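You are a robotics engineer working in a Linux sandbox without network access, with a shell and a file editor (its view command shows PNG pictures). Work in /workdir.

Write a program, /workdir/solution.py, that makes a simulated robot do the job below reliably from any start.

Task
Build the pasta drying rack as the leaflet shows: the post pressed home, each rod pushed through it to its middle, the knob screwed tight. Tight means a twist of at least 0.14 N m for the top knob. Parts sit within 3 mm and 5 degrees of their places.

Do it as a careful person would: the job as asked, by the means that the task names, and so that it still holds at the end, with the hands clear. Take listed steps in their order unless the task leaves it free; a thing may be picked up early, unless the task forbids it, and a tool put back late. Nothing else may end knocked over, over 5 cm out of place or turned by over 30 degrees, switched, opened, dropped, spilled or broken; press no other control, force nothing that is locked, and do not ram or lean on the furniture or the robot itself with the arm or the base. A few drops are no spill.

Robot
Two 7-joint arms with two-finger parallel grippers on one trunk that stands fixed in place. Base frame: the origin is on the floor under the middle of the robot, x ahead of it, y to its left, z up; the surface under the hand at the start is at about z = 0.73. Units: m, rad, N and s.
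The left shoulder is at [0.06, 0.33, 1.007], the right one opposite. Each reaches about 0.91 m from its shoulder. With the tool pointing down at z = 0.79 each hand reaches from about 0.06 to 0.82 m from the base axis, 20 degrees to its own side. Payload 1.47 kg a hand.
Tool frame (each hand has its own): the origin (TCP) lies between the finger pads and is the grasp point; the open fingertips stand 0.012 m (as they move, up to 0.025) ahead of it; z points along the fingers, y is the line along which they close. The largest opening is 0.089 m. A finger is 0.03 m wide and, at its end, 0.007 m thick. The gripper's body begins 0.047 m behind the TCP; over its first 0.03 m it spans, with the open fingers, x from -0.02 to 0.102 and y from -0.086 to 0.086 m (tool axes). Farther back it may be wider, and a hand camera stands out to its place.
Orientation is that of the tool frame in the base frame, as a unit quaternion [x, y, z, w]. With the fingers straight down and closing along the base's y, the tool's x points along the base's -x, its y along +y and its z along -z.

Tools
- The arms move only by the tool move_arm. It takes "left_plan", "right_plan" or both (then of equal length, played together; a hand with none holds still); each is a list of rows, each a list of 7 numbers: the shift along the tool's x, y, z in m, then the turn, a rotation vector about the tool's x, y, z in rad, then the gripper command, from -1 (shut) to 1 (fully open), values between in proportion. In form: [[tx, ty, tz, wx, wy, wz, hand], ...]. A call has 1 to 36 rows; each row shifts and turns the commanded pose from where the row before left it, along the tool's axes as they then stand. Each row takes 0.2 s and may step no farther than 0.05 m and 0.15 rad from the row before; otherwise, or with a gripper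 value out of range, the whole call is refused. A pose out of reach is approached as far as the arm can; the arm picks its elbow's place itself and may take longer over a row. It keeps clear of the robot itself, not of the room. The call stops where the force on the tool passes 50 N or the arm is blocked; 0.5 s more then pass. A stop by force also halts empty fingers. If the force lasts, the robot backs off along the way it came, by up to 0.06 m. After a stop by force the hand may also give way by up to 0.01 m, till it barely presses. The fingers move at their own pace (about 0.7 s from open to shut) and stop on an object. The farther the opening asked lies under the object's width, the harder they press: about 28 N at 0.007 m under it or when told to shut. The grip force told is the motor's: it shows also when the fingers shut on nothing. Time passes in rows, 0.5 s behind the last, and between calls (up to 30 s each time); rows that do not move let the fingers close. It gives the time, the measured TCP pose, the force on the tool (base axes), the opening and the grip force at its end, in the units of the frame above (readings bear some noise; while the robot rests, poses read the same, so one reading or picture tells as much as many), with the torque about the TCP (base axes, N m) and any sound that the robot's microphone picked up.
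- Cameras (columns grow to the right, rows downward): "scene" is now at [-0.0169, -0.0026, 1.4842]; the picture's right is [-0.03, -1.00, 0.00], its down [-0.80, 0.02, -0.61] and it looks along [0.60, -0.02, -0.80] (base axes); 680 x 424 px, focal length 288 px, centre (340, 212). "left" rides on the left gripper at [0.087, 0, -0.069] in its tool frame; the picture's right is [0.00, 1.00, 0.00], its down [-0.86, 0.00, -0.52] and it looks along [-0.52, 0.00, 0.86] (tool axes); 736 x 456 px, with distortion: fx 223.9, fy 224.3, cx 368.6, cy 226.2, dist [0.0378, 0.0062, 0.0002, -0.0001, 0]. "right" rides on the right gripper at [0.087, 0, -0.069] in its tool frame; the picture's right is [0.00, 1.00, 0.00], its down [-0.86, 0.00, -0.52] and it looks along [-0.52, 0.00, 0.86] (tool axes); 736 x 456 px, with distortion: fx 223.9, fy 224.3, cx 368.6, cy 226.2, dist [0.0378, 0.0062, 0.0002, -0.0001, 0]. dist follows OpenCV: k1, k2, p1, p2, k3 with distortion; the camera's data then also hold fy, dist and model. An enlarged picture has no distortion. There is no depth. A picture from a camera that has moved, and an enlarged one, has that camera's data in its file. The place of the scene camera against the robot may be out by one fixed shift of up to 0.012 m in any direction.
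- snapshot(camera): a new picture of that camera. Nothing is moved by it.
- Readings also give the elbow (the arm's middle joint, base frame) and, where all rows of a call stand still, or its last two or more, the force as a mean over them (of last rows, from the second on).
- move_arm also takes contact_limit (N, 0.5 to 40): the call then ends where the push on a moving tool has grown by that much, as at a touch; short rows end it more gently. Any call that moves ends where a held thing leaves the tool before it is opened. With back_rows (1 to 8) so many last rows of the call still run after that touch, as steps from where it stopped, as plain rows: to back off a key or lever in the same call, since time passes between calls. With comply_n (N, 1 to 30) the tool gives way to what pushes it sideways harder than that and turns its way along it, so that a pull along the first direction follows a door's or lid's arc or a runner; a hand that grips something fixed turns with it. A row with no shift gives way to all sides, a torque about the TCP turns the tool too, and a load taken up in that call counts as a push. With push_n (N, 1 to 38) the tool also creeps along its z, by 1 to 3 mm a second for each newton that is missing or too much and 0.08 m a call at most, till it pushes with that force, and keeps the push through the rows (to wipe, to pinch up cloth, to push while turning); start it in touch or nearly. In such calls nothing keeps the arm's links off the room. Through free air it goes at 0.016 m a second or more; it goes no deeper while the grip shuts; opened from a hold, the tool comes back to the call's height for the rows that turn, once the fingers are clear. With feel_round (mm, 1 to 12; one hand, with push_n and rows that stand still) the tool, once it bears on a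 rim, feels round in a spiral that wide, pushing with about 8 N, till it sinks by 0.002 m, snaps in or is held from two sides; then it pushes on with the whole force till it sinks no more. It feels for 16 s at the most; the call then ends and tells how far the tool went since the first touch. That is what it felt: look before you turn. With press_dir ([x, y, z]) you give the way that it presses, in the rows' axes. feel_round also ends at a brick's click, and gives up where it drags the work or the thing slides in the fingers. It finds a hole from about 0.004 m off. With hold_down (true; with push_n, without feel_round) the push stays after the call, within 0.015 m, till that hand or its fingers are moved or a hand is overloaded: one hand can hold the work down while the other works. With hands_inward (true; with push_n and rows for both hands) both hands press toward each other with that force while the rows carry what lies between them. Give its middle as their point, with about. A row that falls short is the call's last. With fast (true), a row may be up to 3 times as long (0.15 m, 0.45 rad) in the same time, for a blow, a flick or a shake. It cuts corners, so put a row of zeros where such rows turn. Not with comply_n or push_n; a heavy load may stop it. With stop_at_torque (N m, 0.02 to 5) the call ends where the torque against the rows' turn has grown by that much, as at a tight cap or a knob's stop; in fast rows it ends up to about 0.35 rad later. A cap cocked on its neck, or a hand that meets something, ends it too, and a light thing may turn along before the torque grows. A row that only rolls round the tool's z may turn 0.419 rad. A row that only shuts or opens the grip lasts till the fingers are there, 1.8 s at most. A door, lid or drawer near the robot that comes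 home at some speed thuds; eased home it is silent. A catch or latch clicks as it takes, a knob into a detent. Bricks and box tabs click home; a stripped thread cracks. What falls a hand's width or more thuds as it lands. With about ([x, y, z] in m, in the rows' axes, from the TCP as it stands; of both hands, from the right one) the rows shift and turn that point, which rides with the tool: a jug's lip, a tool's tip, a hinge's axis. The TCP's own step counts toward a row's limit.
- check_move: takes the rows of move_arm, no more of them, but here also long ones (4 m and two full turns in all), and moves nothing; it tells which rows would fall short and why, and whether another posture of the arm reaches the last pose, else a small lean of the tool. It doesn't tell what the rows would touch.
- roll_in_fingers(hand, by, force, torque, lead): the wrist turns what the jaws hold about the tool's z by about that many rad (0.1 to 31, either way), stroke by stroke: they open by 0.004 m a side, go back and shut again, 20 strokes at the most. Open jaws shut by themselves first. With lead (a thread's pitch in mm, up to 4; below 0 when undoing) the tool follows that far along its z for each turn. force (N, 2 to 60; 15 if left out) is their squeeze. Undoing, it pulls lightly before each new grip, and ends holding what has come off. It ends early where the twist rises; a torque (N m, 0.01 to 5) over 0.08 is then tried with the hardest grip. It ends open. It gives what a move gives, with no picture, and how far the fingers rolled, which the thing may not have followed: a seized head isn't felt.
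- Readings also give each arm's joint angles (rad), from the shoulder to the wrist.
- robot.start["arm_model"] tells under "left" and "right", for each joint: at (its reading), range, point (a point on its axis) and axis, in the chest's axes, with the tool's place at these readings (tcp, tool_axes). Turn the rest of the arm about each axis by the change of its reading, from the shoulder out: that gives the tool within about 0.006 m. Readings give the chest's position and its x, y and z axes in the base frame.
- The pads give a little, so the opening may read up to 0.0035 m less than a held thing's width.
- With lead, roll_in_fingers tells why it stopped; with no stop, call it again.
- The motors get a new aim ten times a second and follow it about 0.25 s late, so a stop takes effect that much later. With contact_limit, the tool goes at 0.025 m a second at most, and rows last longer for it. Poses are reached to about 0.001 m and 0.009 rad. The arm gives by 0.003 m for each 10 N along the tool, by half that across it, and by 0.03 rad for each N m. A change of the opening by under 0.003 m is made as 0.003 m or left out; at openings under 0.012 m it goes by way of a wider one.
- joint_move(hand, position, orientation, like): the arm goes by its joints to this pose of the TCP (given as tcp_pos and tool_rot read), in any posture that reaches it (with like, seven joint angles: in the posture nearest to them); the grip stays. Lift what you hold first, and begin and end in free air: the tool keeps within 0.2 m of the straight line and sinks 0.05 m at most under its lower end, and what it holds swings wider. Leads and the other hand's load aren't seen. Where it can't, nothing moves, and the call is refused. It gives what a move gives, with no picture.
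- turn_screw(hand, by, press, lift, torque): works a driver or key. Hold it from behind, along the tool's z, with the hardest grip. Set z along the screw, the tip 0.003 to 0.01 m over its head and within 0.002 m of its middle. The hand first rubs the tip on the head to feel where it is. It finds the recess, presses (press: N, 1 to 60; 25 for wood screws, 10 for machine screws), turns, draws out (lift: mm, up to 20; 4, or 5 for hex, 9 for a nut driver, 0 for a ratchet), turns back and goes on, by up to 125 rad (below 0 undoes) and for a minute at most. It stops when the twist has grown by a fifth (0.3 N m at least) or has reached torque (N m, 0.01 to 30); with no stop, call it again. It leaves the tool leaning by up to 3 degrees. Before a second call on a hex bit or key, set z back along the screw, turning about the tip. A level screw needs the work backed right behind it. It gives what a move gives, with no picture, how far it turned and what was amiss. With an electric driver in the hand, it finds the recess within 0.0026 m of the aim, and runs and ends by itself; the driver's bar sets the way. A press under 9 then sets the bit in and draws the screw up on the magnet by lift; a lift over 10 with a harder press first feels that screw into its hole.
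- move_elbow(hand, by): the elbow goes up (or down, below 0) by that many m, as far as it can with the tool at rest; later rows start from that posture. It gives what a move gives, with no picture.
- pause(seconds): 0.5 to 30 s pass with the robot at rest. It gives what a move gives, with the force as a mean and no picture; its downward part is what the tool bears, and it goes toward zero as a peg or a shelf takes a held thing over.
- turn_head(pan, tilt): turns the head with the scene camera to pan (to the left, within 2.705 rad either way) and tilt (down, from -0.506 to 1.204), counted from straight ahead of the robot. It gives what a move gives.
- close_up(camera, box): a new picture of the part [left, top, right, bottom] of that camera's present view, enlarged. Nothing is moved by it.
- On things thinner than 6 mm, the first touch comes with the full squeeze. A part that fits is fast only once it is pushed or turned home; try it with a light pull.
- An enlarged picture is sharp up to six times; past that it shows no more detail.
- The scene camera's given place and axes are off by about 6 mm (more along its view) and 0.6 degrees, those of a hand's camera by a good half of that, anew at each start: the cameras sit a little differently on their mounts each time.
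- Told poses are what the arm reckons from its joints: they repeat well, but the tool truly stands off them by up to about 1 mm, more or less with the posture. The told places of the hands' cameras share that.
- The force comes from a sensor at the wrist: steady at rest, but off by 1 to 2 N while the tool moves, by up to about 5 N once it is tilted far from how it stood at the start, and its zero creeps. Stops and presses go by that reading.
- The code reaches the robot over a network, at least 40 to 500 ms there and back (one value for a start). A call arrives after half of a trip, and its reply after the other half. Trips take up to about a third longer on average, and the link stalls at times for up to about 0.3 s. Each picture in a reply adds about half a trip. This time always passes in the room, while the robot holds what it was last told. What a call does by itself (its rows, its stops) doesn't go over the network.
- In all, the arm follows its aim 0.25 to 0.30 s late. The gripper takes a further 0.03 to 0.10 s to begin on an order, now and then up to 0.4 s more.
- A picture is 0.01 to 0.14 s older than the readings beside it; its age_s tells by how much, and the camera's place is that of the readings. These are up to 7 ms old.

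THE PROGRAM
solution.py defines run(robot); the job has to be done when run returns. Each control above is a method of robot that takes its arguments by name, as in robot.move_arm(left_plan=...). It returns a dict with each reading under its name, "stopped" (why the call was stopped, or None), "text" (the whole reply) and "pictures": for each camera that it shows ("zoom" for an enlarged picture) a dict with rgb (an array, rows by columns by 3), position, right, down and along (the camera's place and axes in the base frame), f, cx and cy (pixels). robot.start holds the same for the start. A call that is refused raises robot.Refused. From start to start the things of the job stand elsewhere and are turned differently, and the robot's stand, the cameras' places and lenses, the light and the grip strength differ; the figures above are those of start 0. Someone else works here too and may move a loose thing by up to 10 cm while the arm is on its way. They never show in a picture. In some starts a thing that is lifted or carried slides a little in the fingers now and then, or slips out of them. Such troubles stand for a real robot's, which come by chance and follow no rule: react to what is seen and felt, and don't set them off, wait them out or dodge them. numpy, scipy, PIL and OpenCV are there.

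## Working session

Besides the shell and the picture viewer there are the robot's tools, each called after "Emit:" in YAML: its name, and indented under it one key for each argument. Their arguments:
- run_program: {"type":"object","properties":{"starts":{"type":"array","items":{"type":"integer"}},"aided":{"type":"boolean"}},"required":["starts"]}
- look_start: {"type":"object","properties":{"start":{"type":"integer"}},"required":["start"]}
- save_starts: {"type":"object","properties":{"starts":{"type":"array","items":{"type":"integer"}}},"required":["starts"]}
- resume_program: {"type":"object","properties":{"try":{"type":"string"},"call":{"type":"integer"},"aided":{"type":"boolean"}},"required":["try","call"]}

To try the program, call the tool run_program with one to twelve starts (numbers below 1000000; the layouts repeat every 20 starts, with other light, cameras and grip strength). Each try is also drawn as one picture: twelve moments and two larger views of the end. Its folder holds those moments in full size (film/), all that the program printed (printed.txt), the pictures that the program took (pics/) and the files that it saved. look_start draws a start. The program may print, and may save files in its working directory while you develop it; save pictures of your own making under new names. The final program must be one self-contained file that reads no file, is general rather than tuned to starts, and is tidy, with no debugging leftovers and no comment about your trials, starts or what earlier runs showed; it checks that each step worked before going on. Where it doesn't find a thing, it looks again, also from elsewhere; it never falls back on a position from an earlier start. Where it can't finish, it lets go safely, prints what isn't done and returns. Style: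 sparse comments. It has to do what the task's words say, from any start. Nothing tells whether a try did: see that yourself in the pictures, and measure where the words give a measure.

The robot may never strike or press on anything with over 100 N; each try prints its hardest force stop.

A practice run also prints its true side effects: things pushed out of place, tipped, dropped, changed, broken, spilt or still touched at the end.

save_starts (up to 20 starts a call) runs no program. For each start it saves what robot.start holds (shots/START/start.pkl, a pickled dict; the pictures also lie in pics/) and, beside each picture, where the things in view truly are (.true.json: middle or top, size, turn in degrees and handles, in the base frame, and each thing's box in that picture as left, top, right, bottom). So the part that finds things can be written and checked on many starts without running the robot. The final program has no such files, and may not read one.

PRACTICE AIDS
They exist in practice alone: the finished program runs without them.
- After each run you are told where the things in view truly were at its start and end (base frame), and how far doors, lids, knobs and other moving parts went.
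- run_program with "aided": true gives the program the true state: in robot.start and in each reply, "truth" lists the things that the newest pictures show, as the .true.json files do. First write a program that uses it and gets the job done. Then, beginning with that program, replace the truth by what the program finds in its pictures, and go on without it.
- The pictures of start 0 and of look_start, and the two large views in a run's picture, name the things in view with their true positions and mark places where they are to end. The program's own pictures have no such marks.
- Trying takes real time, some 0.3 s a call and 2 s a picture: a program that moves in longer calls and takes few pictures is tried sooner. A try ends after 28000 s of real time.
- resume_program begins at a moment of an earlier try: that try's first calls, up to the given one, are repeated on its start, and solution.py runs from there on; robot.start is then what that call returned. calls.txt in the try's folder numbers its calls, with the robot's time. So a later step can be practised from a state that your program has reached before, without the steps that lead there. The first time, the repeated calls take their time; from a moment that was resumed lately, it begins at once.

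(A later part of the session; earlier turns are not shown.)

```bash
cd /workdir; cat dev/p2_shapes.py dev/p2_search.py
```

```text
def line_samples(a, b, n1, n2, gap):
    """Points on a straight edge between two faces with normals n1 and n2."""
    a, b = np.asarray(a, float), np.asarray(b, float)
    n = max(2, int(norm(b - a) / gap))
    P = a + (b - a) * ((np.arange(n) + 0.7) / (n + 0.4))[:, None]
    return np.stack(np.broadcast_arrays(P, unit(b - a), unit(n1), unit(n2)), 1)


def ring_samples(radius, z, slope1, slope2, n):
    """Points on a circle round z between two faces; slopes are the normals' elevations."""
    radial = toward((np.arange(n) + 0.5) * 2 * PI / n)
    normals = [radial * np.cos(s) + EZ * np.sin(s) for s in (slope1, slope2)]
    return np.stack([radial * radius + EZ * z, np.cross(EZ, radial), *normals], 1)


def facing(samples, eye):
    P, along, n1, n2 = np.moveaxis(samples, 1, 0)
    a, b = np.sum(unit(eye - P) * n1, 1), np.sum(unit(eye - P) * n2, 1)
    seen = (np.maximum(a, b) > 0.08) & (np.abs(a) + np.abs(b) > 0.1)
    return P[seen], along[seen], (n1 + n2)[seen], (np.minimum(a, b) < 0)[seen]


def limbs(radius, heights, eye):
    """The two outlines of a cylinder round z."""
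    half = np.arccos(min(radius / max(norm(eye[:2]), 1e-6), 1))
    radial = np.repeat(toward(heading(eye) + np.array([half, -half])), len(heights), axis=0)
    P = radial * radius + EZ * np.tile(heights, 2)[:, None]
    return P, 0 * P + EZ, radial, np.ones(len(P), bool)


def joined(*parts):
    return [np.concatenate(columns) for columns in zip(*parts)]


class Foot:
    """A half-lapped foot: x along it, z up from the middle of its sole."""
    wood = "dark"

    def __init__(self, notch_on_top):
        self.notch_on_top = notch_on_top
        L, W, H = FOOT
        self.box = np.array([[-L, -W, 0], [L, W, H]])
        if notch_on_top:
            half = [(L, 0), (L, FOOT_END), (FOOT_FLAT, H), (NOTCH + BEVEL, H), (NOTCH, H - BEVEL), (NOTCH, H / 2)]
            rims, (a, b) = [(H / 2, EZ), (0, -EZ)], MORTISE
        else:
            half = [(NOTCH, H / 2), (NOTCH, 0), (L, 0), (L, FOOT_END), (FOOT_FLAT, H)]
            rims, (b, a) = [(H, EZ), (H / 2, -EZ)], MORTISE
        corners = np.array([(x, 0, z) for x, z in half] + [(-x, 0, z) for x, z in half[::-1]])
        normals = unit(np.cross(np.roll(corners, -1, 0) - corners, -EY))
        parts = []
        for i, c in enumerate(corners):
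            following = corners[(i + 1) % len(corners)]
            if norm(following - c) > 0.01:
                parts += [line_samples(c + s * W * EY, following + s * W * EY, normals[i], s * EY, 0.005) for s in (1, -1)]
            concave = abs(abs(c[0]) - NOTCH) + abs(c[2] - H / 2) < 1e-6
            if normals[i] @ normals[i - 1] < 0.5 and not concave:
                parts.append(line_samples(c - W * EY, c + W * EY, normals[i], normals[i - 1], 0.003))
        for s, (rim, face) in product((1, -1), rims):
            parts.append(line_samples((s * a, -b, rim), (s * a, b, rim), face, face, 0.0015))
            parts.append(line_samples((-a, s * b, rim), (a, s * b, rim), face, face, 0.0015))
        self.samples = np.concatenate(parts)

    def edges(self, eye):
        P, along, outward, outline = facing(self.samples, eye)
        return P, along, outward, outline & (np.abs(P[:, 0]) > NOTCH + 2 * MM)

    def inside(self, P):
        x, y, z = np.abs(P[..., 0]), np.abs(P[..., 1]), P[..., 2]
        top = np.interp(x, [FOOT_FLAT, FOOT[0]], [FOOT[2], FOOT_END])
        notch = (x < NOTCH + 0.3 * MM) & ((z > FOOT[2] / 2 - 0.3 * MM) == self.notch_on_top)
        a, b = MORTISE if self.notch_on_top else MORTISE[::-1]
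        return (z < top - 0.2 * MM) & (z > 0) & (x < FOOT[0]) & (y < FOOT[1] - 0.2 * MM) & ~notch & ~((x < a) & (y < b))


class Post:
    """The post: z up from its shoulder, x along the wide side of its tenon."""
    wood = "pale"

    def __init__(self):
        R = POST_RADIUS
        self.box = np.array([[-R, -R, -TENON[2]], [R, R, POST_HEIGHT]])
        a, b, depth = TENON
        parts = [ring_samples(R, 0, 0, -PI / 2, 36), ring_samples(R, POST_HEIGHT, 0, PI / 2, 36)]
        for s in (1, -1):
            parts += [line_samples((s * a, t * b, -2 * MM), (s * a, t * b, 4 * MM - depth), s * EX, t * EY, 0.0015) for t in (1, -1)]
            parts.append(line_samples((TENON_BEVEL - a, s * b, -depth), (a - TENON_BEVEL, s * b, -depth), s * EY, -EZ, 0.0015))
        self.samples = np.concatenate(parts)
        t = (np.arange(20) + 0.5) * 2 * PI / 20
        side, up = HOLE_RADIUS * np.cos(t), HOLE_RADIUS * np.sin(t)
        out = np.sqrt(R ** 2 - side ** 2)
        rim = np.column_stack([out, side, up])
        rim = np.stack([rim, unit(np.column_stack([side * up / out, -up, side])), unit(rim * [1, 1, 0]), -unit(rim * [0, 1, 1])], 1)
        self.rims = np.concatenate([rim @ rot(EZ * (angle + flip)).T + np.outer([1, 0, 0, 0], EZ * height)
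                                    for height, angle in PLAIN_HOLES for flip in (0, PI)])

    def edges(self, eye):
        rims = self.rims[np.sum(unit(eye - self.rims[:, 0]) * self.rims[:, 2], 1) > 0.15]
        return joined(facing(self.samples, eye), limbs(POST_RADIUS, np.arange(0.003, POST_HEIGHT, 0.004), eye),
                      (rims[:, 0], rims[:, 1], rims[:, 3], np.zeros(len(rims), bool)))

    def inside(self, P):
        tenon = np.all(np.abs(P) < np.subtract(TENON, 0.2 * MM), axis=-1)
        return tenon | (norm(P[..., :2], axis=-1) < POST_RADIUS - 0.3 * MM) & (P[..., 2] > 0)


class Turned:
    """A round part about z with a cylinder as its second-lowest stretch; profile holds (radius, z)."""

    def __init__(self, wood, profile, gap):
        self.wood, self.profile, self.gap = wood, np.array(profile), gap
        r, z = self.profile.T
        self.box = np.array([[-r.max(), -r.max(), z[0]], [r.max(), r.max(), z[-1]]])
        slopes = np.r_[-PI / 2, np.arctan2(-np.diff(r), np.diff(z)), PI / 2]
        self.rings = [ring_samples(r[i], z[i], slopes[i], slopes[i + 1], int(r[i] / 0.00035)) for i in range(len(r))]

    def edges(self, eye):
        parts = [facing(ring, eye) for ring in self.rings]
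        parts[1:-1] = [[column[part[3]] for column in part] for part in parts[1:-1]]
        (radius, low), (_, high) = self.profile[1:3]
        return joined(*parts, limbs(radius, np.arange(low + self.gap / 2, high, self.gap), eye))

    def inside(self, P):
        r, z = self.profile.T
        return norm(P[..., :2], axis=-1) < np.interp(P[..., 2], z, r, 0, 0) - 0.3 * MM


class Gripper:
    """What a gripper hides, in its tool frame."""
    wood = None
    box = np.array([[-0.05, -0.09, -0.3], [0.05, 0.09, 0.027]])

    def __init__(self, opening):
        self.half = opening / 2
        self.tip = fingertip(opening)

    def inside(self, P):
        x, y, z = np.abs(P[..., 0]), np.abs(P[..., 1]) - self.half, P[..., 2] - self.tip
        finger = (x < 0.017) & (y > -0.0003) & (y < 0.012 + 0.6 * np.clip(-z - 0.01, 0, 0.06)) & (z < 0.002)
        return finger | (P[..., 2] < -0.045) & (x < 0.032 + 0.3 * (-0.045 - P[..., 2])) & (np.abs(P[..., 1]) < 0.06)


def fingertip(opening):
    """How far the fingertips stand ahead of the TCP."""
    return 0.025 - 0.013 * (opening / FULL_OPENING) ** 2


LOWER, CROSS, POST = Foot(True), Foot(False), Post()
ROD = Turned("pale", [(0.004, -ROD_HALF), (ROD_RADIUS, 0.003 - ROD_HALF), (ROD_RADIUS, ROD_HALF - 0.003), (0.004, ROD_HALF)], 0.004)
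KNOB = Turned("dark", [(0.0148, 0), (KNOB_RADIUS, 0.0033), (KNOB_RADIUS, 0.0217), (0.013, KNOB_HEIGHT)], 0.0015)
LYING = np.array([[0, 0, 1], [1, 0, 0], [0, 1, 0.0]])
CELL = 0.003
FLOOR_PLAN = np.stack(np.meshgrid(np.arange(0.12, 0.95, CELL), np.arange(-0.85, 0.85, CELL), indexing="ij"), -1)


def corners(shape, T):
    low, high = shape.box
    return carry(T, np.array(np.meshgrid(*zip(low, high))).reshape(3, -1).T)


def middle(shape, T):
    return carry(T, shape.box.mean(0))


def turned(shape, T, w):
    """The part at T, turned about its middle by w (own axes)."""
    return T @ pose(shape.box.mean(0), rot(w)) @ pose(-shape.box.mean(0))


def beads(shape, T):
    """A string of balls (x, y, z, radius) along a part."""
    size = np.ptp(shape.box, axis=0)
    radius = np.median(size) / 2
    along = np.linspace(-1, 1, 16) * (size.max() / 2 - radius)
    return np.column_stack([middle(shape, T) + np.outer(along, T[:3, np.argmax(size)]), np.full(16, radius)])


def at_height(z):
    return np.dstack([FLOOR_PLAN, np.full(FLOOR_PLAN.shape[:2], z)])


def overhead(view, name, z):
    """One of the view's maps, laid flat at height z."""
    uv, _ = view.project(at_height(z))
    return sample(view.maps[name], uv.clip(-9, 9999)) * view.shows(uv, 0)


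def bars(plan, length, width, gap, count):
    """The best places for a bar in a flat map, as (score, place, angle)."""
    n = int((length / 2 + gap + 0.012) / CELL)
    x, y = np.mgrid[-n:n + 1, -n:n + 1] * CELL
    best, angles = np.zeros(plan.shape), np.zeros(plan.shape)
    for angle in np.arange(0, 180, 2 if length > width else 180) * DEG:
        u, v = np.abs(x * np.cos(angle) + y * np.sin(angle)), np.abs(y * np.cos(angle) - x * np.sin(angle))
        outside = np.maximum(u - length / 2, v - width / 2) if length > width else np.hypot(u, v) - width / 2
        core, rim = ramp(-outside, -CELL / 2, CELL / 2), (outside > gap) & (outside < gap + 0.009)
        score = cv2.filter2D(plan.astype(np.float32), -1, core / core.sum() - rim / rim.sum(), borderType=cv2.BORDER_CONSTANT)
        angles[score > best] = angle
        best = np.maximum(best, score)
    found = []
    for _ in range(count):
        k = np.unravel_index(np.argmax(best), best.shape)
        found.append((best[k], FLOOR_PLAN[k], angles[k]))
        offset = (FLOOR_PLAN - FLOOR_PLAN[k]) @ rot(EZ * angles[k])[:2, :2]
        best[(np.abs(offset[..., 0]) < length * 0.7 + 0.01) & (np.abs(offset[..., 1]) < width * 0.8 + 0.006)] = 0
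    return [item for item in found if item[0] > 0.3]


def guesses(view, shape, table_z, near=None, known=()):
    """Rough poses of parts of this shape that lie on the table in the view, best first."""
    length, width, gap, z, count = {LOWER: (0.24, 0.046, 0.006, 0.018, 3), CROSS: (0.24, 0.046, 0.006, 0.022, 3),
                                    POST: (0.32, 0.036, 0.006, 0.028, 2), ROD: (0.3, 0.012, 0.004, 0.024, 12),
                                    KNOB: (0.036, 0.036, 0.008, 0.02, 4)}[shape]
    plan = overhead(view, shape.wood, table_z + z)
    if near is not None:
        plan[norm(FLOOR_PLAN - near[:2], axis=2) > 0.16 + length / 2] = 0
    cells = np.nonzero(plan > 0.05)
    plan[tuple(np.array(cells)[:, hidden_by_parts(view, at_height(table_z + z)[cells], known)])] = 0
    poses = []
    for _, (x, y), angle in bars(plan, length, width, gap, count):
        R = rot(EZ * angle) @ (LYING if shape in (POST, ROD) else np.eye(3))
        poses.append(pose(np.array([x, y, table_z + z]) - R @ shape.box.mean(0), R))
    return poses


def hidden_by_parts(view, X, bodies):
    """Which points appear at or next to one of the bodies."""
    mask = np.zeros(view.size[::-1], np.uint8)
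    for body in bodies:
        uv, depth = view.project(corners(body.shape, body.T))
        if depth.min() > 0.01:
            cv2.fillConvexPoly(mask, cv2.convexHull(uv.clip(-9999, 9999).astype(np.int32)), 1)
    mask = cv2.dilate(mask, np.ones((5, 5), np.uint8))
    u, v = np.clip(view.project(X)[0], 0, view.size - 1).astype(int).T
    return mask[v, u] > 0


def hole_darkness(views, T):
    """How much darker than their rims the post's holes look, were it at T."""
    total = []
    for view in views:
        eye = chain(view.frames)[:3, 3]
        for height, angle in PLAIN_HOLES:
            for out in (toward(angle), -toward(angle)):
                spot = carry(T, out * POST_RADIUS + EZ * (height + np.array([0, 0.003, -0.003, 0.0098, -0.0098]))[:, None])
                uv, _ = view.project(spot)
                square = unit(eye - spot[0]) @ T[:3, :3] @ out
                if square > 0.4 and view.shows(uv).all():
                    bright = sample(view.maps["bright"], uv)
                    total.append(square * np.clip(bright[3:].max() - bright[:3].mean(), 0, 0.8))
    return sum(total) / (len(total) + 2)


def slide_to_ends(views, T, reach, bodies=(), own=None):
    """How far along itself the rod at T has to go to cover what the views show of it."""
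    shifts = np.arange(-reach, reach + MM / 2, MM)
    along = np.arange(-ROD_HALF - reach - 0.02, ROD_HALF + reach + 0.02, MM)
    X, score = carry(T, np.outer(along, EZ)), -np.minimum(np.abs(shifts) / (4 * MM), 1 + np.abs(shifts) / 0.03)
    for view in views:
        eye = chain(view.frames)[:3, 3]
        aside = np.cross(unit(X - eye), T[:3, 2])
        sine = np.maximum(norm(aside, axis=1), 0.1)
        uv, depth = view.project(X + np.array([-8.5, -4, -2, 0, 2, 4, 8.5])[:, None, None] * MM * unit(aside))
        rgb, pale = sample(view.rgb, uv.clip(-9, 9999)), sample(view.maps["pale"], uv[2:5].clip(-9, 9999)).mean(0)
        core = rgb[2:5].mean(0)
        contrast = lambda a, b: ramp(norm(a - b, axis=-1) / (norm(core, axis=-1) + 20), 0.03, 0.15)
        outlined = (contrast(rgb[0], rgb[1:3].mean(0)) + contrast(rgb[6], rgb[4:6].mean(0))) / 2
        others = [body for body in (*bodies, *view.clutter) if body is not own]
        seen = sine * view.shows(uv[3]) * (depth[3] > 0.03) * ~hidden(X + ROD_RADIUS * unit(eye - X), eye, others)
        alone = ~in_line(X, eye, [body for body in others if body.shape.wood == "pale"])
        total = np.cumsum(seen * alone * (pale * (0.5 + 0.5 * outlined) - 0.55))
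        step = seen * contrast(np.roll(core, 2, 0), np.roll(core, -2, 0))
        for side in (1, -1):
            end = shifts + side * ROD_HALF
            end += side * 0.005 * np.interp(end, along, np.sqrt(1 - sine ** 2) / sine)
            score += side * np.interp(end - MM / 2, along, total) + 2 * np.interp(end, along, step * np.roll(pale, 3 * side))
    return shifts[np.argmax(score)]


def fit_lying(views, shape, T, reach=10 * MM):
    """Fits a part that lies loose, from a rough pose. Gives its pose and how well it matches."""
    def attempt(start, span, turn):
        pivot = pose(shape.box.mean(0))
        body = Body(shape, Frame(start @ pivot, 0.012, turn), Frame(inv(pivot)))
        for view in views:
            view.frames[0].T = view.frames[0].prior.copy()
        fit([(view, [body]) for view in views], span)
        return body.T, min(match(view, body) for view in views)

    if shape is POST:
        T = attempt(T, reach, [0.06, 0.06, 0])[0]
        ends = [T, T @ pose(EZ * (POST_HEIGHT - TENON[2]), rot(EX * PI)), T @ pose(EZ * POST_HEIGHT, rot(EX * PI))]
        options = [E @ pose(EZ * slide, rot(EZ * roll)) for E in ends
                   for slide in (-0.012, -0.006, 0, 0.006, 0.012) for roll in np.arange(0, PI, 12 * DEG)]
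        return attempt(max(options, key=lambda option: hole_darkness(views, option)), 5 * MM, [0.03, 0.03, 0.15])
    if shape is ROD:
        T = attempt(T, min(reach, 7 * MM), [0.04, 0.04, 0])[0]
        return attempt(T @ pose(EZ * slide_to_ends(views, T, 0.15)), 4 * MM, [0.04, 0.04, 0])
    if shape is KNOB:
        results = []
        for tilt, count in ((0, 1), (PI, 1), (0.4, 6), (PI / 2, 12)):
            for way in toward(np.arange(count) * 2 * PI / count):
                results.append(attempt(pose(middle(shape, T), rot(way * tilt)) @ pose(-shape.box.mean(0)), reach, [0.2, 0.2, 0]))
            best = max(results, key=lambda result: result[1])
            if best[1] > 0.8 and tilt:
                break
        return best
    results, slack = [], [0.1, 0.08, 0.08]
    for roll in (0, PI, PI / 2, -PI / 2):
        flat = attempt(turned(shape, T, EX * roll), reach, slack)
        results.append(flat)
        for tilt, span in ((0.17 * EX, 4 * MM), (-0.17 * EX, 4 * MM), (0.17 * EY, reach), (-0.17 * EY, reach)):
            if results[-1][1] > 0.88:
                return results[-1]
            results.append(attempt(turned(shape, flat[0], tilt), span, slack))
    return max(results, key=lambda result: result[1])


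def recognise(view, shape, T, reach):
    """Like fit_lying; a lower foot that looks more like the cross foot counts for less."""
    fitted, share = fit_lying([view], shape, T, reach)
    return fitted, share * (0.6 if shape is LOWER and fit_lying([view], CROSS, T, reach)[1] > share else 1)
```

```bash
cd /workdir; cat dev/p3_arm.py dev/p4_eyes.py
```

```text
ARM_LENGTH, WRIST = 0.71, 0.247  # shoulder to wrist, wrist to TCP
# Balls (x, y, z, radius) round the gripper's body, its camera and the wrist, in the tool frame.
HAND = [(0.08, 0, -0.07, 0.03), (0.04, 0, -0.09, 0.035), (0, 0.025, -0.09, 0.04), (0, -0.025, -0.09, 0.04),
        (0, 0, -0.13, 0.05), (0, 0, -0.18, 0.05), (0, 0, -0.24, 0.06)]
FINGER = [(0.002, 0.008, 0.017), (0.008, -0.02, 0.02), (0.022, -0.055, 0.025)]


class Arm:
    """One arm: keeps the commanded pose and turns goals into rows."""

    def __init__(self, robot, side):
        self.robot, self.side = robot, side
        model = robot.start["arm_model"][side]
        self.shoulder = np.add(model["point"][0], robot.start["chest position"])
        self.sign = np.sign(self.shoulder[1])
        self.roll_sign = np.sign(np.dot(model["axis"][6], model["tool_axes"][2]))
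        self.heard = []
        self.read(robot.start)
        self.aim = self.tcp.copy()
        self.width = FULL_OPENING
        self.load = self.source = None  # the loose part it carries, in the tool frame, and where it took it

    def read(self, reply):
        get = lambda name: reply[f"{self.side}_{name}"]
        self.tcp = pose(get("tcp_pos"), Rotation.from_quat(get("tool_rot")).as_matrix())
        self.force = np.array(reply.get(f"{self.side}_mean force", get("contact_force")))
        self.opening = get("opening")
        self.joints = np.array(get("joint angles"))
        self.heard += [line for line in reply["text"].splitlines() if line.startswith("heard")]
        return reply["stopped"]

    def outward(self, p):
        return heading(np.asarray(p) - self.shoulder)

    def overreach(self, T):
        """How much too far from the shoulder the wrist would be with the tool at T."""
        return norm(backed(T, WRIST)[:3, 3] - self.shoulder) - ARM_LENGTH

    def balls(self, T):
        """What the hand, its load and the forearm take up with the tool at T."""
        half = max(self.width, self.opening) / 2
        balls = np.array(HAND + [(0, s * (half + y), z, radius) for y, z, radius in FINGER for s in (1, -1)])
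        if self.load:
            balls = np.vstack([balls, beads(self.load.shape, self.load.T)])
        wrist = backed(T, WRIST)[:3, 3]
        back = -toward(self.outward(wrist))
        return np.vstack([np.column_stack([carry(T, balls[:, :3]), balls[:, 3]]),
                          [*(wrist + 0.08 * back), 0.07], [*(wrist + 0.18 * back + 0.04 * EZ), 0.06]])

    def path(self, A, B, step, turn):
        """Poses from A to B; the wrist rolls the way that keeps it off its limit."""
        swing = between(A[:3, 2], B[:3, 2])
        roll = heading((rot(swing) @ A[:3, :3]).T @ B[:3, 0])
        if abs(roll) > 1.2:
            sweep = wrap(self.outward(B[:3, 3]) - self.outward(self.tcp[:3, 3]))
            done = heading((rot(between(self.tcp[:3, 2], A[:3, 2])) @ self.tcp[:3, :3]).T @ A[:3, 0])
            wrist = self.joints[6] * self.roll_sign + done + sweep
            roll = min(roll + np.array([0, 2 * PI, -2 * PI]), key=lambda r: abs(wrist + r) + 0.1 * abs(r))
        shift = B[:3, 3] - A[:3, 3]
        n = int(np.ceil(max(norm(shift) / step, np.hypot(norm(swing), roll) / turn) - 1e-6))
        return [pose(A[:3, 3] + shift * s, rot(swing * s) @ A[:3, :3] @ rot(EZ * roll * s))
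                for s in np.linspace(0, 1, n + 1)[1:]]

    def trace(self, goals, step, turn):
        return [T for A, B in zip([self.aim, *goals], goals) for T in self.path(A, B, step, turn)] or [goals[-1]]

    def plan(self, poses):
        hand = np.clip(2 * self.width / FULL_OPENING - 1, -1, 1)
        steps = [inv(A) @ B for A, B in zip([self.aim, *poses], poses)]
        return {f"{self.side}_plan": [[float(v) for v in (*S[:3, 3], *rotvec(S[:3, :3]), hand)] for S in steps]}

    def reaches(self, *goals):
        try:
            return "every row is in reach" in self.robot.check_move(**self.plan(self.trace(goals, 0.2, 0.7)[:36]))["text"]
        except self.robot.Refused:
            return False

    def play(self, poses, rest=0, **options):
        """Runs through poses; gives why it stopped, or None."""
        poses = list(poses) + [poses[-1]] * rest
        for first in range(0, len(poses), 36):
            part = poses[first:first + 36]
            stopped = self.read(self.robot.move_arm(**self.plan(part), **options))
            self.aim = self.tcp.copy() if stopped else part[-1]
            if stopped:
                return stopped
        return None

    def move(self, *goals, step=0.04, turn=0.14, **options):
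        return self.play(self.trace(goals, step, turn), **options)

    def press(self, poses, force, **options):
        """Runs through poses while pressing straight down."""
        self.play(poses, push_n=force, press_dir=[float(v) for v in -self.aim[2, :3]], **options)
        self.aim = self.tcp.copy()

    def miss(self, T):
        D = inv(T) @ self.tcp
        return norm(D[:3, 3]), norm(rotvec(D[:3, :3]))

    def go(self, *goals, **options):
        """A move through free air that has to arrive."""
        stopped = self.move(*goals, **options)
        for retries in (2, 1, 0):
            far, off = self.miss(goals[-1])
            if norm(self.force) > 12:
                self.aim = self.tcp.copy()
                self.move(pose(unit(self.force) * 0.01) @ self.aim)
                raise Trouble(f"the {self.side} hand has met something")
            if stopped or not retries or far > 0.05 or (far < 2 * MM and off < 0.015):
                break
            self.aim = self.tcp.copy()
            stopped = self.move(goals[-1], **options)
        if far > 5 * MM or off > 0.04:
            self.aim = self.tcp.copy()
            raise Trouble(f"the {self.side} hand fell short by {far:.3f} m ({stopped or 'out of reach'})")

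    def trim(self, goal, step=0.01):
        """A short, wary move that ends as near to goal as the arm can."""
        zero = self.force
        self.go(goal, step=step, rest=2, contact_limit=8)
        for _ in range(2):
            far, off = self.miss(goal)
            if (far < 0.8 * MM and off < 0.008) or norm(self.force - zero) > 4:
                break
            D = inv(goal) @ self.tcp
            self.aim = goal @ pose(0.6 * D[:3, 3], rot(0.6 * rotvec(D[:3, :3])))
            self.move(goal, rest=2, contact_limit=8)

    def take_posture(self, T, joints):
        """Goes to T by the joints, in the posture nearest to these."""
        with suppress(self.robot.Refused):
            self.read(self.robot.joint_move(hand=self.side, like=joints, position=T[:3, 3].tolist(),
                                            orientation=Rotation.from_matrix(T[:3, :3]).as_quat().tolist()))
        self.aim = self.tcp.copy()

    def roll(self, by, torque):
        """Turns the knob between the fingers. Gives whether the twist rose to the torque."""
        stopped = self.read(self.robot.roll_in_fingers(hand=self.side, by=by, torque=torque, lead=float(np.sign(by)) * KNOB_PITCH))
        self.aim, self.width = self.tcp.copy(), self.opening
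        return "torque" in (stopped or "")

    def grip(self, width):
        self.width = width
        self.play([self.aim])
        return self.opening

    def rest(self):
        self.read(self.robot.pause(seconds=0.5))
        self.aim = self.tcp.copy()


class Eyes:
    """The three cameras and how each sits on its mount."""

    def __init__(self, robot, arms, rods):
        self.robot, self.arms, self.rods = robot, arms, rods
        pictures = robot.start["pictures"]
        self.wide = {name: dict(pic, rgb=None, size=pic["rgb"].shape[1::-1]) for name, pic in pictures.items()}
        self.table = {name: table_colour(pic["rgb"]) for name, pic in pictures.items()}
        self.nominal = {side: inv(arm.tcp) @ camera_pose(self.wide[side]) for side, arm in arms.items()}
        self.nominal["scene"] = np.eye(4)
        self.mount = {name: Frame(T) for name, T in self.nominal.items()}

    def box(self, name, points, margin):
        """The part of the camera's picture that holds the points."""
        pic = self.wide[name]
        size = np.array(pic["size"], float)
        if points is None:
            return [0.0, 0.0, *map(float, size)]
        stance = self.arms[name].tcp if name in self.arms else camera_pose(pic)
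        c = carry(inv(stance @ self.mount[name].T), points)
        depth = np.maximum(c[:, 2:], 0.02)
        spots = np.concatenate([c[:, :2] + s * margin for s in (1, -1)]) / np.tile(depth, (2, 1))
        r2 = np.minimum(np.sum(spots ** 2, 1, keepdims=True), 4)
        k1, k2 = pic.get("dist", (0, 0))[:2]
        uv = np.clip(spots * (1 + k1 * r2 + k2 * r2 ** 2) * pic["f"] + [pic["cx"], pic["cy"]], 0, size)
        extent = size * np.clip((np.ptp(uv, axis=0) / size).max(), 1 / 6, 1)
        corner = np.clip((uv.min(0) + uv.max(0) - extent) / 2, 0, size - extent)
        return [float(v) for v in (*corner, *(corner + extent))]

    def view(self, name, points=None, margin=0.012):
        pic = self.robot.close_up(camera=name, box=self.box(name, points, margin))["pictures"]["zoom"]
        stance = Frame(camera_pose(pic) @ inv(self.nominal[name]), 0.5 * MM, 0.001)
        hands = [Body(Gripper(arm.opening), Frame(arm.tcp)) for arm in self.arms.values()]
        return View(pic, [stance, self.mount[name]], self.table[name], [*hands, *self.rods.values()])

    def stand(self, arm, target, azimuth, lean, distance):
        """The tool pose from which the hand's camera sees the target clear of the fingers."""
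        away = (target - arm.shoulder) * [1, 1, 0]
        R = rot(np.cross(unit(away), EZ) * np.clip(2.5 * (norm(away) - 0.58), 0, 0.5)) @ down(azimuth, lean)
        eye = target - distance * R @ rot(EY * -0.26) @ EZ
        return pose(eye - R @ self.mount[arm.side].T[:3, 3], R)
```

```bash
cd /workdir; cat dev/p5_bench.py
```

```text
NAMES = {LOWER: "lower foot", CROSS: "cross foot", POST: "post", ROD: "rod", KNOB: "knob"}
GOOD_MATCH = 0.6
ELBOW_OUT = [0.86, -0.78, -0.84, 2.18, -0.56, 1.55, 0.2]
TURNED_OVER = [0.86 - PI, 0.78, PI - 0.84, 2.18, -0.56, 1.55, 0.2]  # the same, with the shoulder the other way round
CROSSING, OVER_RACK = 0.115, 0.42  # heights above the table


class Mover:
    """Moving the arms round the growing rack."""

    def __init__(self, robot):
        self.robot = robot
        self.arms = self.left, self.right = Arm(robot, "left"), Arm(robot, "right")
        self.left.heard = self.right.heard
        self.table = 0.73
        self.rack = self.post = self.knob = None
        self.built, self.rods = [], {}

    @property
    def parts(self):
        return [*self.built, *self.rods.values()]

    def other(self, arm):
        return self.right if arm is self.left else self.left

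    def from_rack(self, p):
        return (np.asarray(p) - self.rack.T[:3, 3]) * [1, 1, 0]

    def clearance(self, arm, poses):
        """How far the arm stays off the rack at each pose."""
        if not self.post:
            return np.ones(len(poses))
        rack = np.vstack([beads(body.shape, body.T) for body in (*self.parts, self.knob) if body])
        return np.array([np.min(cdist(balls[:, :3], rack[:, :3]) - balls[:, 3:] - rack[:, 3]) for balls in map(arm.balls, poses)])

    def suits(self, arm, *poses):
        return max(map(arm.overreach, poses)) < 0.01 and self.clearance(arm, poses).min() > 0.01

    def lifted(self, arm, T, height, radius=0.0):
        """T, at least this high over the table and this far from the post, and drawn in to the arm's reach."""
        away = self.from_rack(T[:3, 3]) if radius else EX
        moved = pose(unit(away) * max(radius - norm(away), 0) + EZ * max(self.table + height - T[2, 3], 0)) @ T
        excess = max(arm.overreach(moved) - max(arm.overreach(T), -0.01), 0)
        return pose(-1.3 * excess * toward(arm.outward(moved[:3, 3]))) @ moved

    def route(self, arm, start, goal, height, radius=0.0):
        low = min(height, 0.08)
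        out, back = ([self.lifted(arm, T, *place) for place in ((low, 0), (low, radius), (height, radius))] for T in (start, goal))
        across = [self.lifted(arm, T, height, radius) for T in arm.path(out[-1], back[-1], 0.2, 0.7)]
        return [*out, *across, *back[::-1], goal]

    def routes(self, arm, goal, height):
        """Ways to goal that keep off the rack: straight or round it, then over it."""
        for top in (height, OVER_RACK) if self.post else (height,):
            for radius in (0, 0.25, 0.32):
                way = self.route(arm, arm.aim, goal, top, radius)
                poses = np.array([arm.aim, *arm.trace(way, 0.015, 0.1)])
                gone = np.r_[0, np.cumsum(norm(np.diff(poses[:, :3, 3], axis=0), axis=1))]
                room = self.clearance(arm, poses)
                near_ends = np.minimum(room[0] + 0.2 * gone, room[-1] + 0.2 * (gone[-1] - gone))
                if np.all(room >= np.minimum(near_ends - 0.005, 0.02)):
                    yield way
                    break

    def travel(self, arm, *choices, height=CROSSING, **options):
        """Goes to the first choice in reach, in another posture if need be, and gives its number.
        A choice is a pose, or a list of it and the poses that have to be in reach from it."""
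        for posture in (None, ELBOW_OUT, TURNED_OVER) if choices else ():
            if posture:
                self.park(arm, posture=posture)
            for number, choice in enumerate(choices):
                goal, *onward = np.reshape(choice, (-1, 4, 4))
                for way in self.routes(arm, goal, height):
                    if arm.reaches(*way, *onward):
                        arm.go(*way, **options)
                        return number
        raise OutOfReach(f"the {arm.side} hand found no way")

    def carrying_height(self, goal):
        return max(goal[2, 3] - self.table, CROSSING)

    def bring(self, arm, choices):
        return self.travel(arm, *choices, height=self.carrying_height(choices[0][0]), step=0.025, turn=0.1, rest=1)

    def parking(self, arm):
        return pose(arm.shoulder * [1, 1, 0] + [0.33, 0.12 * arm.sign, self.table + 0.32], down(0))

    def park(self, *arms, posture=ELBOW_OUT):
        for arm in arms:
            home = self.parking(arm)
            if arm.miss(home)[0] > 0.01:
                ways = list(self.routes(arm, home, 0.3)) or [self.route(arm, arm.aim, home, OVER_RACK)]
                arm.move(*next((way for way in ways if arm.reaches(*way)), ways[0]))
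                arm.aim = arm.tcp.copy()
            if arm.miss(home)[0] > 0.2:
                raise Trouble(f"the {arm.side} hand could not draw back")
            if arm.miss(home)[0] > 0.01 or norm(arm.joints - posture) > 0.3:
                arm.take_posture(home, posture)

    def let_go(self, arm, opening=FULL_OPENING):
        arm.grip(opening)
        arm.load = None
        arm.move(backed(arm.aim, 0.06))

    def lower(self, arm, floor):
        """Goes down till something is touched. Gives how far above floor that was."""
        arm.move(raised(arm.aim, floor - 0.012 - arm.aim[2, 3]), step=0.004, contact_limit=4)
        return arm.tcp[2, 3] - floor

    def put_down(self, arm, *goals):
        """Sets the held part on the table with the tool at one of the goals, warily, as it may have slipped."""
        floor, is_rod = goals[0][2, 3], arm.load.shape is ROD
        with suppress(Trouble):
            self.travel(arm, *(raised(goal, 0.04) for goal in goals), contact_limit=10,
                        height=max(self.carrying_height(arm.aim), 0.32 * is_rod))
        if self.lower(arm, floor) > 0.07 and is_rod:
            self.tip_over(arm, floor)
        self.let_go(arm, arm.opening + 0.008)

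    def tip_over(self, arm, floor):
        """Lays down a rod that hangs from the fingers, by drawing the hand aside while its end rests on the table."""
        along = toward(heading(arm.aim[:3, 0]))
        arm.move(raised(arm.aim, 0.04), pose(0.04 * EZ - 0.12 * along) @ arm.aim)
        for _ in range(4):
            if self.lower(arm, floor) < 0.05:
                break
            arm.press(arm.trace([pose(0.07 * along) @ arm.aim], 0.0025, 0.1), 3)

    def free(self, arm):
        """Lays back what the hand carries, or lets go of what it holds in the rack."""
        arm.rest()
        if arm.load and arm.opening > 0.005:
            arm.move(raised(arm.aim, 0.05), step=0.01, contact_limit=10)
            self.put_down(arm, arm.source)
        elif arm.miss(self.parking(arm))[0] > 0.01:
            self.let_go(arm, min(arm.opening + 0.02, FULL_OPENING))
        arm.load = None

    def recover(self):
        for arm in self.arms:
            self.free(arm)
            self.park(arm)


class Bench(Mover):
    """Finding, taking and measuring parts."""

    def __init__(self, robot):
        super().__init__(robot)
        self.eyes = Eyes(robot, {arm.side: arm for arm in self.arms}, self.rods)
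        self.last_rod = None

    def table_view(self):
        area = [(x, y, self.table) for x in (0.25, 0.85) for y in (-0.7, 0.7)]
        return self.eyes.view("scene", np.array(area))

    def bare_spots(self, radius, own=None):
        """Places on the table and how much bare wood lies round each, the part own aside."""
        view = self.table_view()
        wood, dark, pale = (overhead(view, name, self.table) for name in ("wood", "dark", "pale"))
        bare, cells = wood - dark - pale > 0.4, at_height(self.table)
        if own:
            local = np.abs(carry(inv(own.T), cells) - own.shape.box.mean(0))
            bare |= np.all(local < np.ptp(own.shape.box, axis=0) / 2 + 0.04, axis=2) & (wood > 0.3)
        room = cv2.distanceTransform(cv2.medianBlur(bare.astype(np.uint8), 5), cv2.DIST_L2, 5) * CELL
        return cells.reshape(-1, 3), np.minimum(room.ravel(), radius)

    def spot(self, camera, shape):
        """Rough poses of the loose parts of a shape that a camera shows within reach, the likeliest first.
        Of the rods, any that lie across the others come first, then those near the rack."""
        view = self.table_view() if camera == "scene" else self.eyes.view(camera)
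        found = [T for T in guesses(view, shape, self.table, known=self.parts)
                 if min(norm((middle(shape, T) - arm.shoulder)[:2]) for arm in self.arms) < 0.78]
        if shape is ROD:
            in_line_with_rest = lambda T: np.median([norm(np.cross(T[:3, 2], U[:3, 2])) for U in found]) < 0.06
            found = sorted(found, key=lambda T: (in_line_with_rest(T), norm(self.from_rack(T[:3, 3]))))
        rated = [recognise(self.eyes.view(camera, corners(shape, T), 0.04), shape, T, 15 * MM) for T in found[:4]]
        if shape is not ROD:
            rated.sort(key=lambda item: -item[1])
        return [T for T, share in rated if share > 0.3]

    def sightings(self, arm, shape):
        """Rough poses of loose parts of a shape: by the head first, then by the hand from several places."""
        if shape is ROD and self.last_rod is not None:
            yield self.last_rod
        self.park(arm)
        yield from self.spot("scene", shape)
        for x, y in ((0.4, 0.38), (0.52, 0.5), (0.28, 0.25)):
            with suppress(OutOfReach):
                self.travel(arm, pose((x, y * arm.sign, self.table + 0.34), down(0, -0.45)), height=0.34, rest=1)
            yield from self.spot(arm.side, shape)

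    def viewpoints(self, arm, shape, T, azimuth):
        centre, distance = middle(shape, T), 0.19 + np.ptp(shape.box, axis=0).max() / 3
        best = 0.1 if shape is KNOB else -0.3
        angles = sorted(product(np.arange(-3, 5) * PI / 4, (-0.3, 0.1, 0.5, -0.7)), key=lambda a: abs(a[0]) + 3 * abs(a[1] - best))
        poses = (self.eyes.stand(arm, centre, azimuth + turn, lean, distance) for turn, lean in angles)
        return [view for view in poses if self.suits(arm, view)][:8]

    def examine(self, arm, shape, T, grasps):
        """Looks at a sighting from above. Gives the part's pose and the view, or None."""
        long = np.argmax(np.ptp(shape.box, axis=0))
        for _ in range(3):
            centre, axis = middle(shape, T), T[:3, long] * (shape is not KNOB)
            self.travel(arm, *self.viewpoints(arm, shape, T, heading(grasps(T)[0][:3, 0])), rest=1)
            near = guesses(self.eyes.view(arm.side, corners(shape, T), 0.12), shape, self.table, centre, self.parts)
            for T in sorted(near, key=lambda T: norm(middle(shape, T) - centre) + 0.2 * norm(np.cross(axis, T[:3, long])))[:3]:
                view = self.eyes.view(arm.side, corners(shape, T), 0.025)
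                T, share = recognise(view, shape, T, 10 * MM)
                if share > GOOD_MATCH:
                    break
            else:
                return None
            if norm(middle(shape, T) - centre) < 0.045:
                return T, view
        return None

    def close_in(self, arm, T, grasps, onward):
        """Goes to just before the first grasp from which the part at T can be taken on. Gives that grasp."""
        grasps = [G for G in grasps if self.suits(arm, G, backed(G, 0.07))][:8]
        choices = [[backed(G, 0.07), G] + (then and self.route(arm, G, then[0], self.carrying_height(then[0])) + then[1:])
                   for G in grasps for then in onward(inv(G) @ T)]
        return choices[self.travel(arm, *choices, height=0.07, rest=1)][1]

    def take(self, arm, shape, T, goal):
        """Goes forward to goal and grips the part at T. Gives whether it is between the fingers."""
        opening, width = arm.width, np.ptp(shape.box, axis=0)[np.argmax(np.abs(goal[:3, 1] @ T[:3, :3]))]
        stopped = arm.move(backed(goal, 0.05), backed(goal, 0.006 * (shape is ROD)), step=0.02, contact_limit=6)
        if shape is ROD and arm.miss(goal)[0] < 0.009:
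            arm.grip(width + 0.0035)  # the fingers are thicker above their tips and must pass the next rod
            stopped = arm.move(goal, step=0.003, contact_limit=6)
        if (stopped and arm.miss(goal)[0] > 3 * MM) or abs(arm.grip(0) - width + 0.0015) > 0.004:
            self.let_go(arm, opening)
            return False
        arm.source, arm.load = goal, Body(shape, Frame(inv(arm.tcp) @ T))
        return True

    def pick(self, arm, shape, grasps, opening, onward=lambda held: [[]]):
        """Finds a loose part and takes it by one of grasps(its pose) that lets the tool go on to
        one of onward(its pose in the hand). Gives that pose."""
        missed = []
        untried = lambda G: all(norm(G[:3, 3] - M[:3, 3]) > 0.015 or abs(G[:3, 1] @ M[:3, 1]) < 0.92 for M in missed)
        for T in self.sightings(arm, shape):
            arm.width = opening
            with suppress(OutOfReach):
                for _ in range(5):
                    seen = self.examine(arm, shape, T, grasps)
                    if not seen:
                        break
                    T, first_view = seen
                    grasp = self.close_in(arm, T, filter(untried, grasps(T)), onward)
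                    body, view = Body(shape, Frame(T, 0.003, 0.02)), self.eyes.view(arm.side, corners(shape, T))
                    fit([(first_view, [body]), (view, [body])], 3 * MM)
                    if match(view, body) < GOOD_MATCH:
                        continue
                    goal = body.T @ inv(T) @ grasp
                    if self.take(arm, shape, body.T, goal):
                        return arm.load.T
                    missed.append(goal)
        raise Trouble(f"no {NAMES[shape]} could be picked up")

    def in_hand(self, arm, shape, held):
        """Measures how a part sits in or before the fingers."""
        view = self.eyes.view(arm.side, corners(shape, arm.tcp @ held), 0.02)
        for doubt in (1, 2) if arm.opening > 0.005 else ():
            body = Body(shape, view.frames[0], Frame(held, 0.005 * doubt, 0.05 * doubt))
            fit([(view, [body])], 8 * MM * doubt)
            if match(view, body) > GOOD_MATCH + 0.15 * (2 - doubt):
                return body.frames[1].T
        raise Trouble(f"the {NAMES[shape]} has slipped")

    def measure(self, views, extra=(), reach=4 * MM):
        """Fits the rack, and the extra bodies with it. Gives how well the feet match in the best view."""
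        self.rack.T = levelled(raised(self.rack.T, self.table - self.rack.T[2, 3]))
        self.rack.restart([0.003, 0.003, 0.001], [0.002, 0.002, 0.03])
        self.eyes.mount["scene"].restart(0.001, 0.001)
        fit([(view, self.built + list(extra)) for view in views], reach)
        self.eyes.mount["scene"].restart()
        self.rack.restart()
        return max(match(view, foot, [*self.built, *extra]) for view in views for foot in self.built[:2])

    def sight(self, arm, shape, held, views):
        """Measures the rack and a held part together. Gives the part's pose in the hand."""
        for doubt in (1, 3):
            part = Body(shape, Frame(arm.tcp, 0.003 * doubt, 0.03 * doubt), Frame(held))
            feet = self.measure(views, [part], 4 * MM * doubt)
            slide = slide_to_ends(views, part.T, 0.03, self.built) if shape is ROD else 0
            if abs(slide) > 4 * MM:
                part.frames[1].T = held @ pose(EZ * slide)
                feet = self.measure(views, [part])
            if min(feet, max(match(view, part, self.built) for view in views)) > GOOD_MATCH:
                return inv(arm.tcp) @ part.T
        raise Trouble(f"the {NAMES[shape]} has slipped" if feet > GOOD_MATCH else "the rack is not where it was")

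    def rack_points(self):
        top = 0.36 if self.post else 0.04
        return carry(self.rack.T, [(x, y, z) for x in (-0.12, 0.12) for y in (-0.12, 0.12) for z in (0, top)])

    def rack_guesses(self, before):
        yield before
        for T in guesses(self.table_view(), LOWER, self.table, before[:3, 3]):
            turn = wrap(heading(T[:3, 0]) - heading(before[:3, 0]), PI / min(len(self.built), 2))
            yield pose([*T[:2, 3], self.table], rot(EZ * turn) @ before[:3, :3])

    def find_rack(self):
        """Looks for the rack afresh, in case it has been shifted."""
        before = self.rack.T.copy()
        for start in self.rack_guesses(before):
            self.rack.T = start
            view = self.eyes.view("scene", self.rack_points(), 0.03)
            self.rack.restart([0.01, 0.01, 0], [0, 0, 0.08])
            fit([(view, self.built)], 12 * MM)
            if self.measure([view]) > GOOD_MATCH:
                return
        self.rack.T = before
        raise Trouble("the rack can't be made out")

    def from_side(self, target, points):
        """A view by the left hand from beside the target."""
        arm, goals = self.left, []
        arm.width = 0.01
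        for azimuth in (1.7, 2.1, 1.3):
            R = down(azimuth - PI / 2) @ rot(-EX * 0.45)
            goals.append(pose(target + 0.19 * toward(azimuth) + 0.14 * EZ - R @ self.eyes.mount[arm.side].T[:3, 3], R))
        if min(arm.miss(goal)[0] for goal in goals) > 0.01:
            self.travel(arm, *goals, height=goals[0][2, 3] - self.table, rest=2)
        return self.eyes.view(arm.side, points)
```

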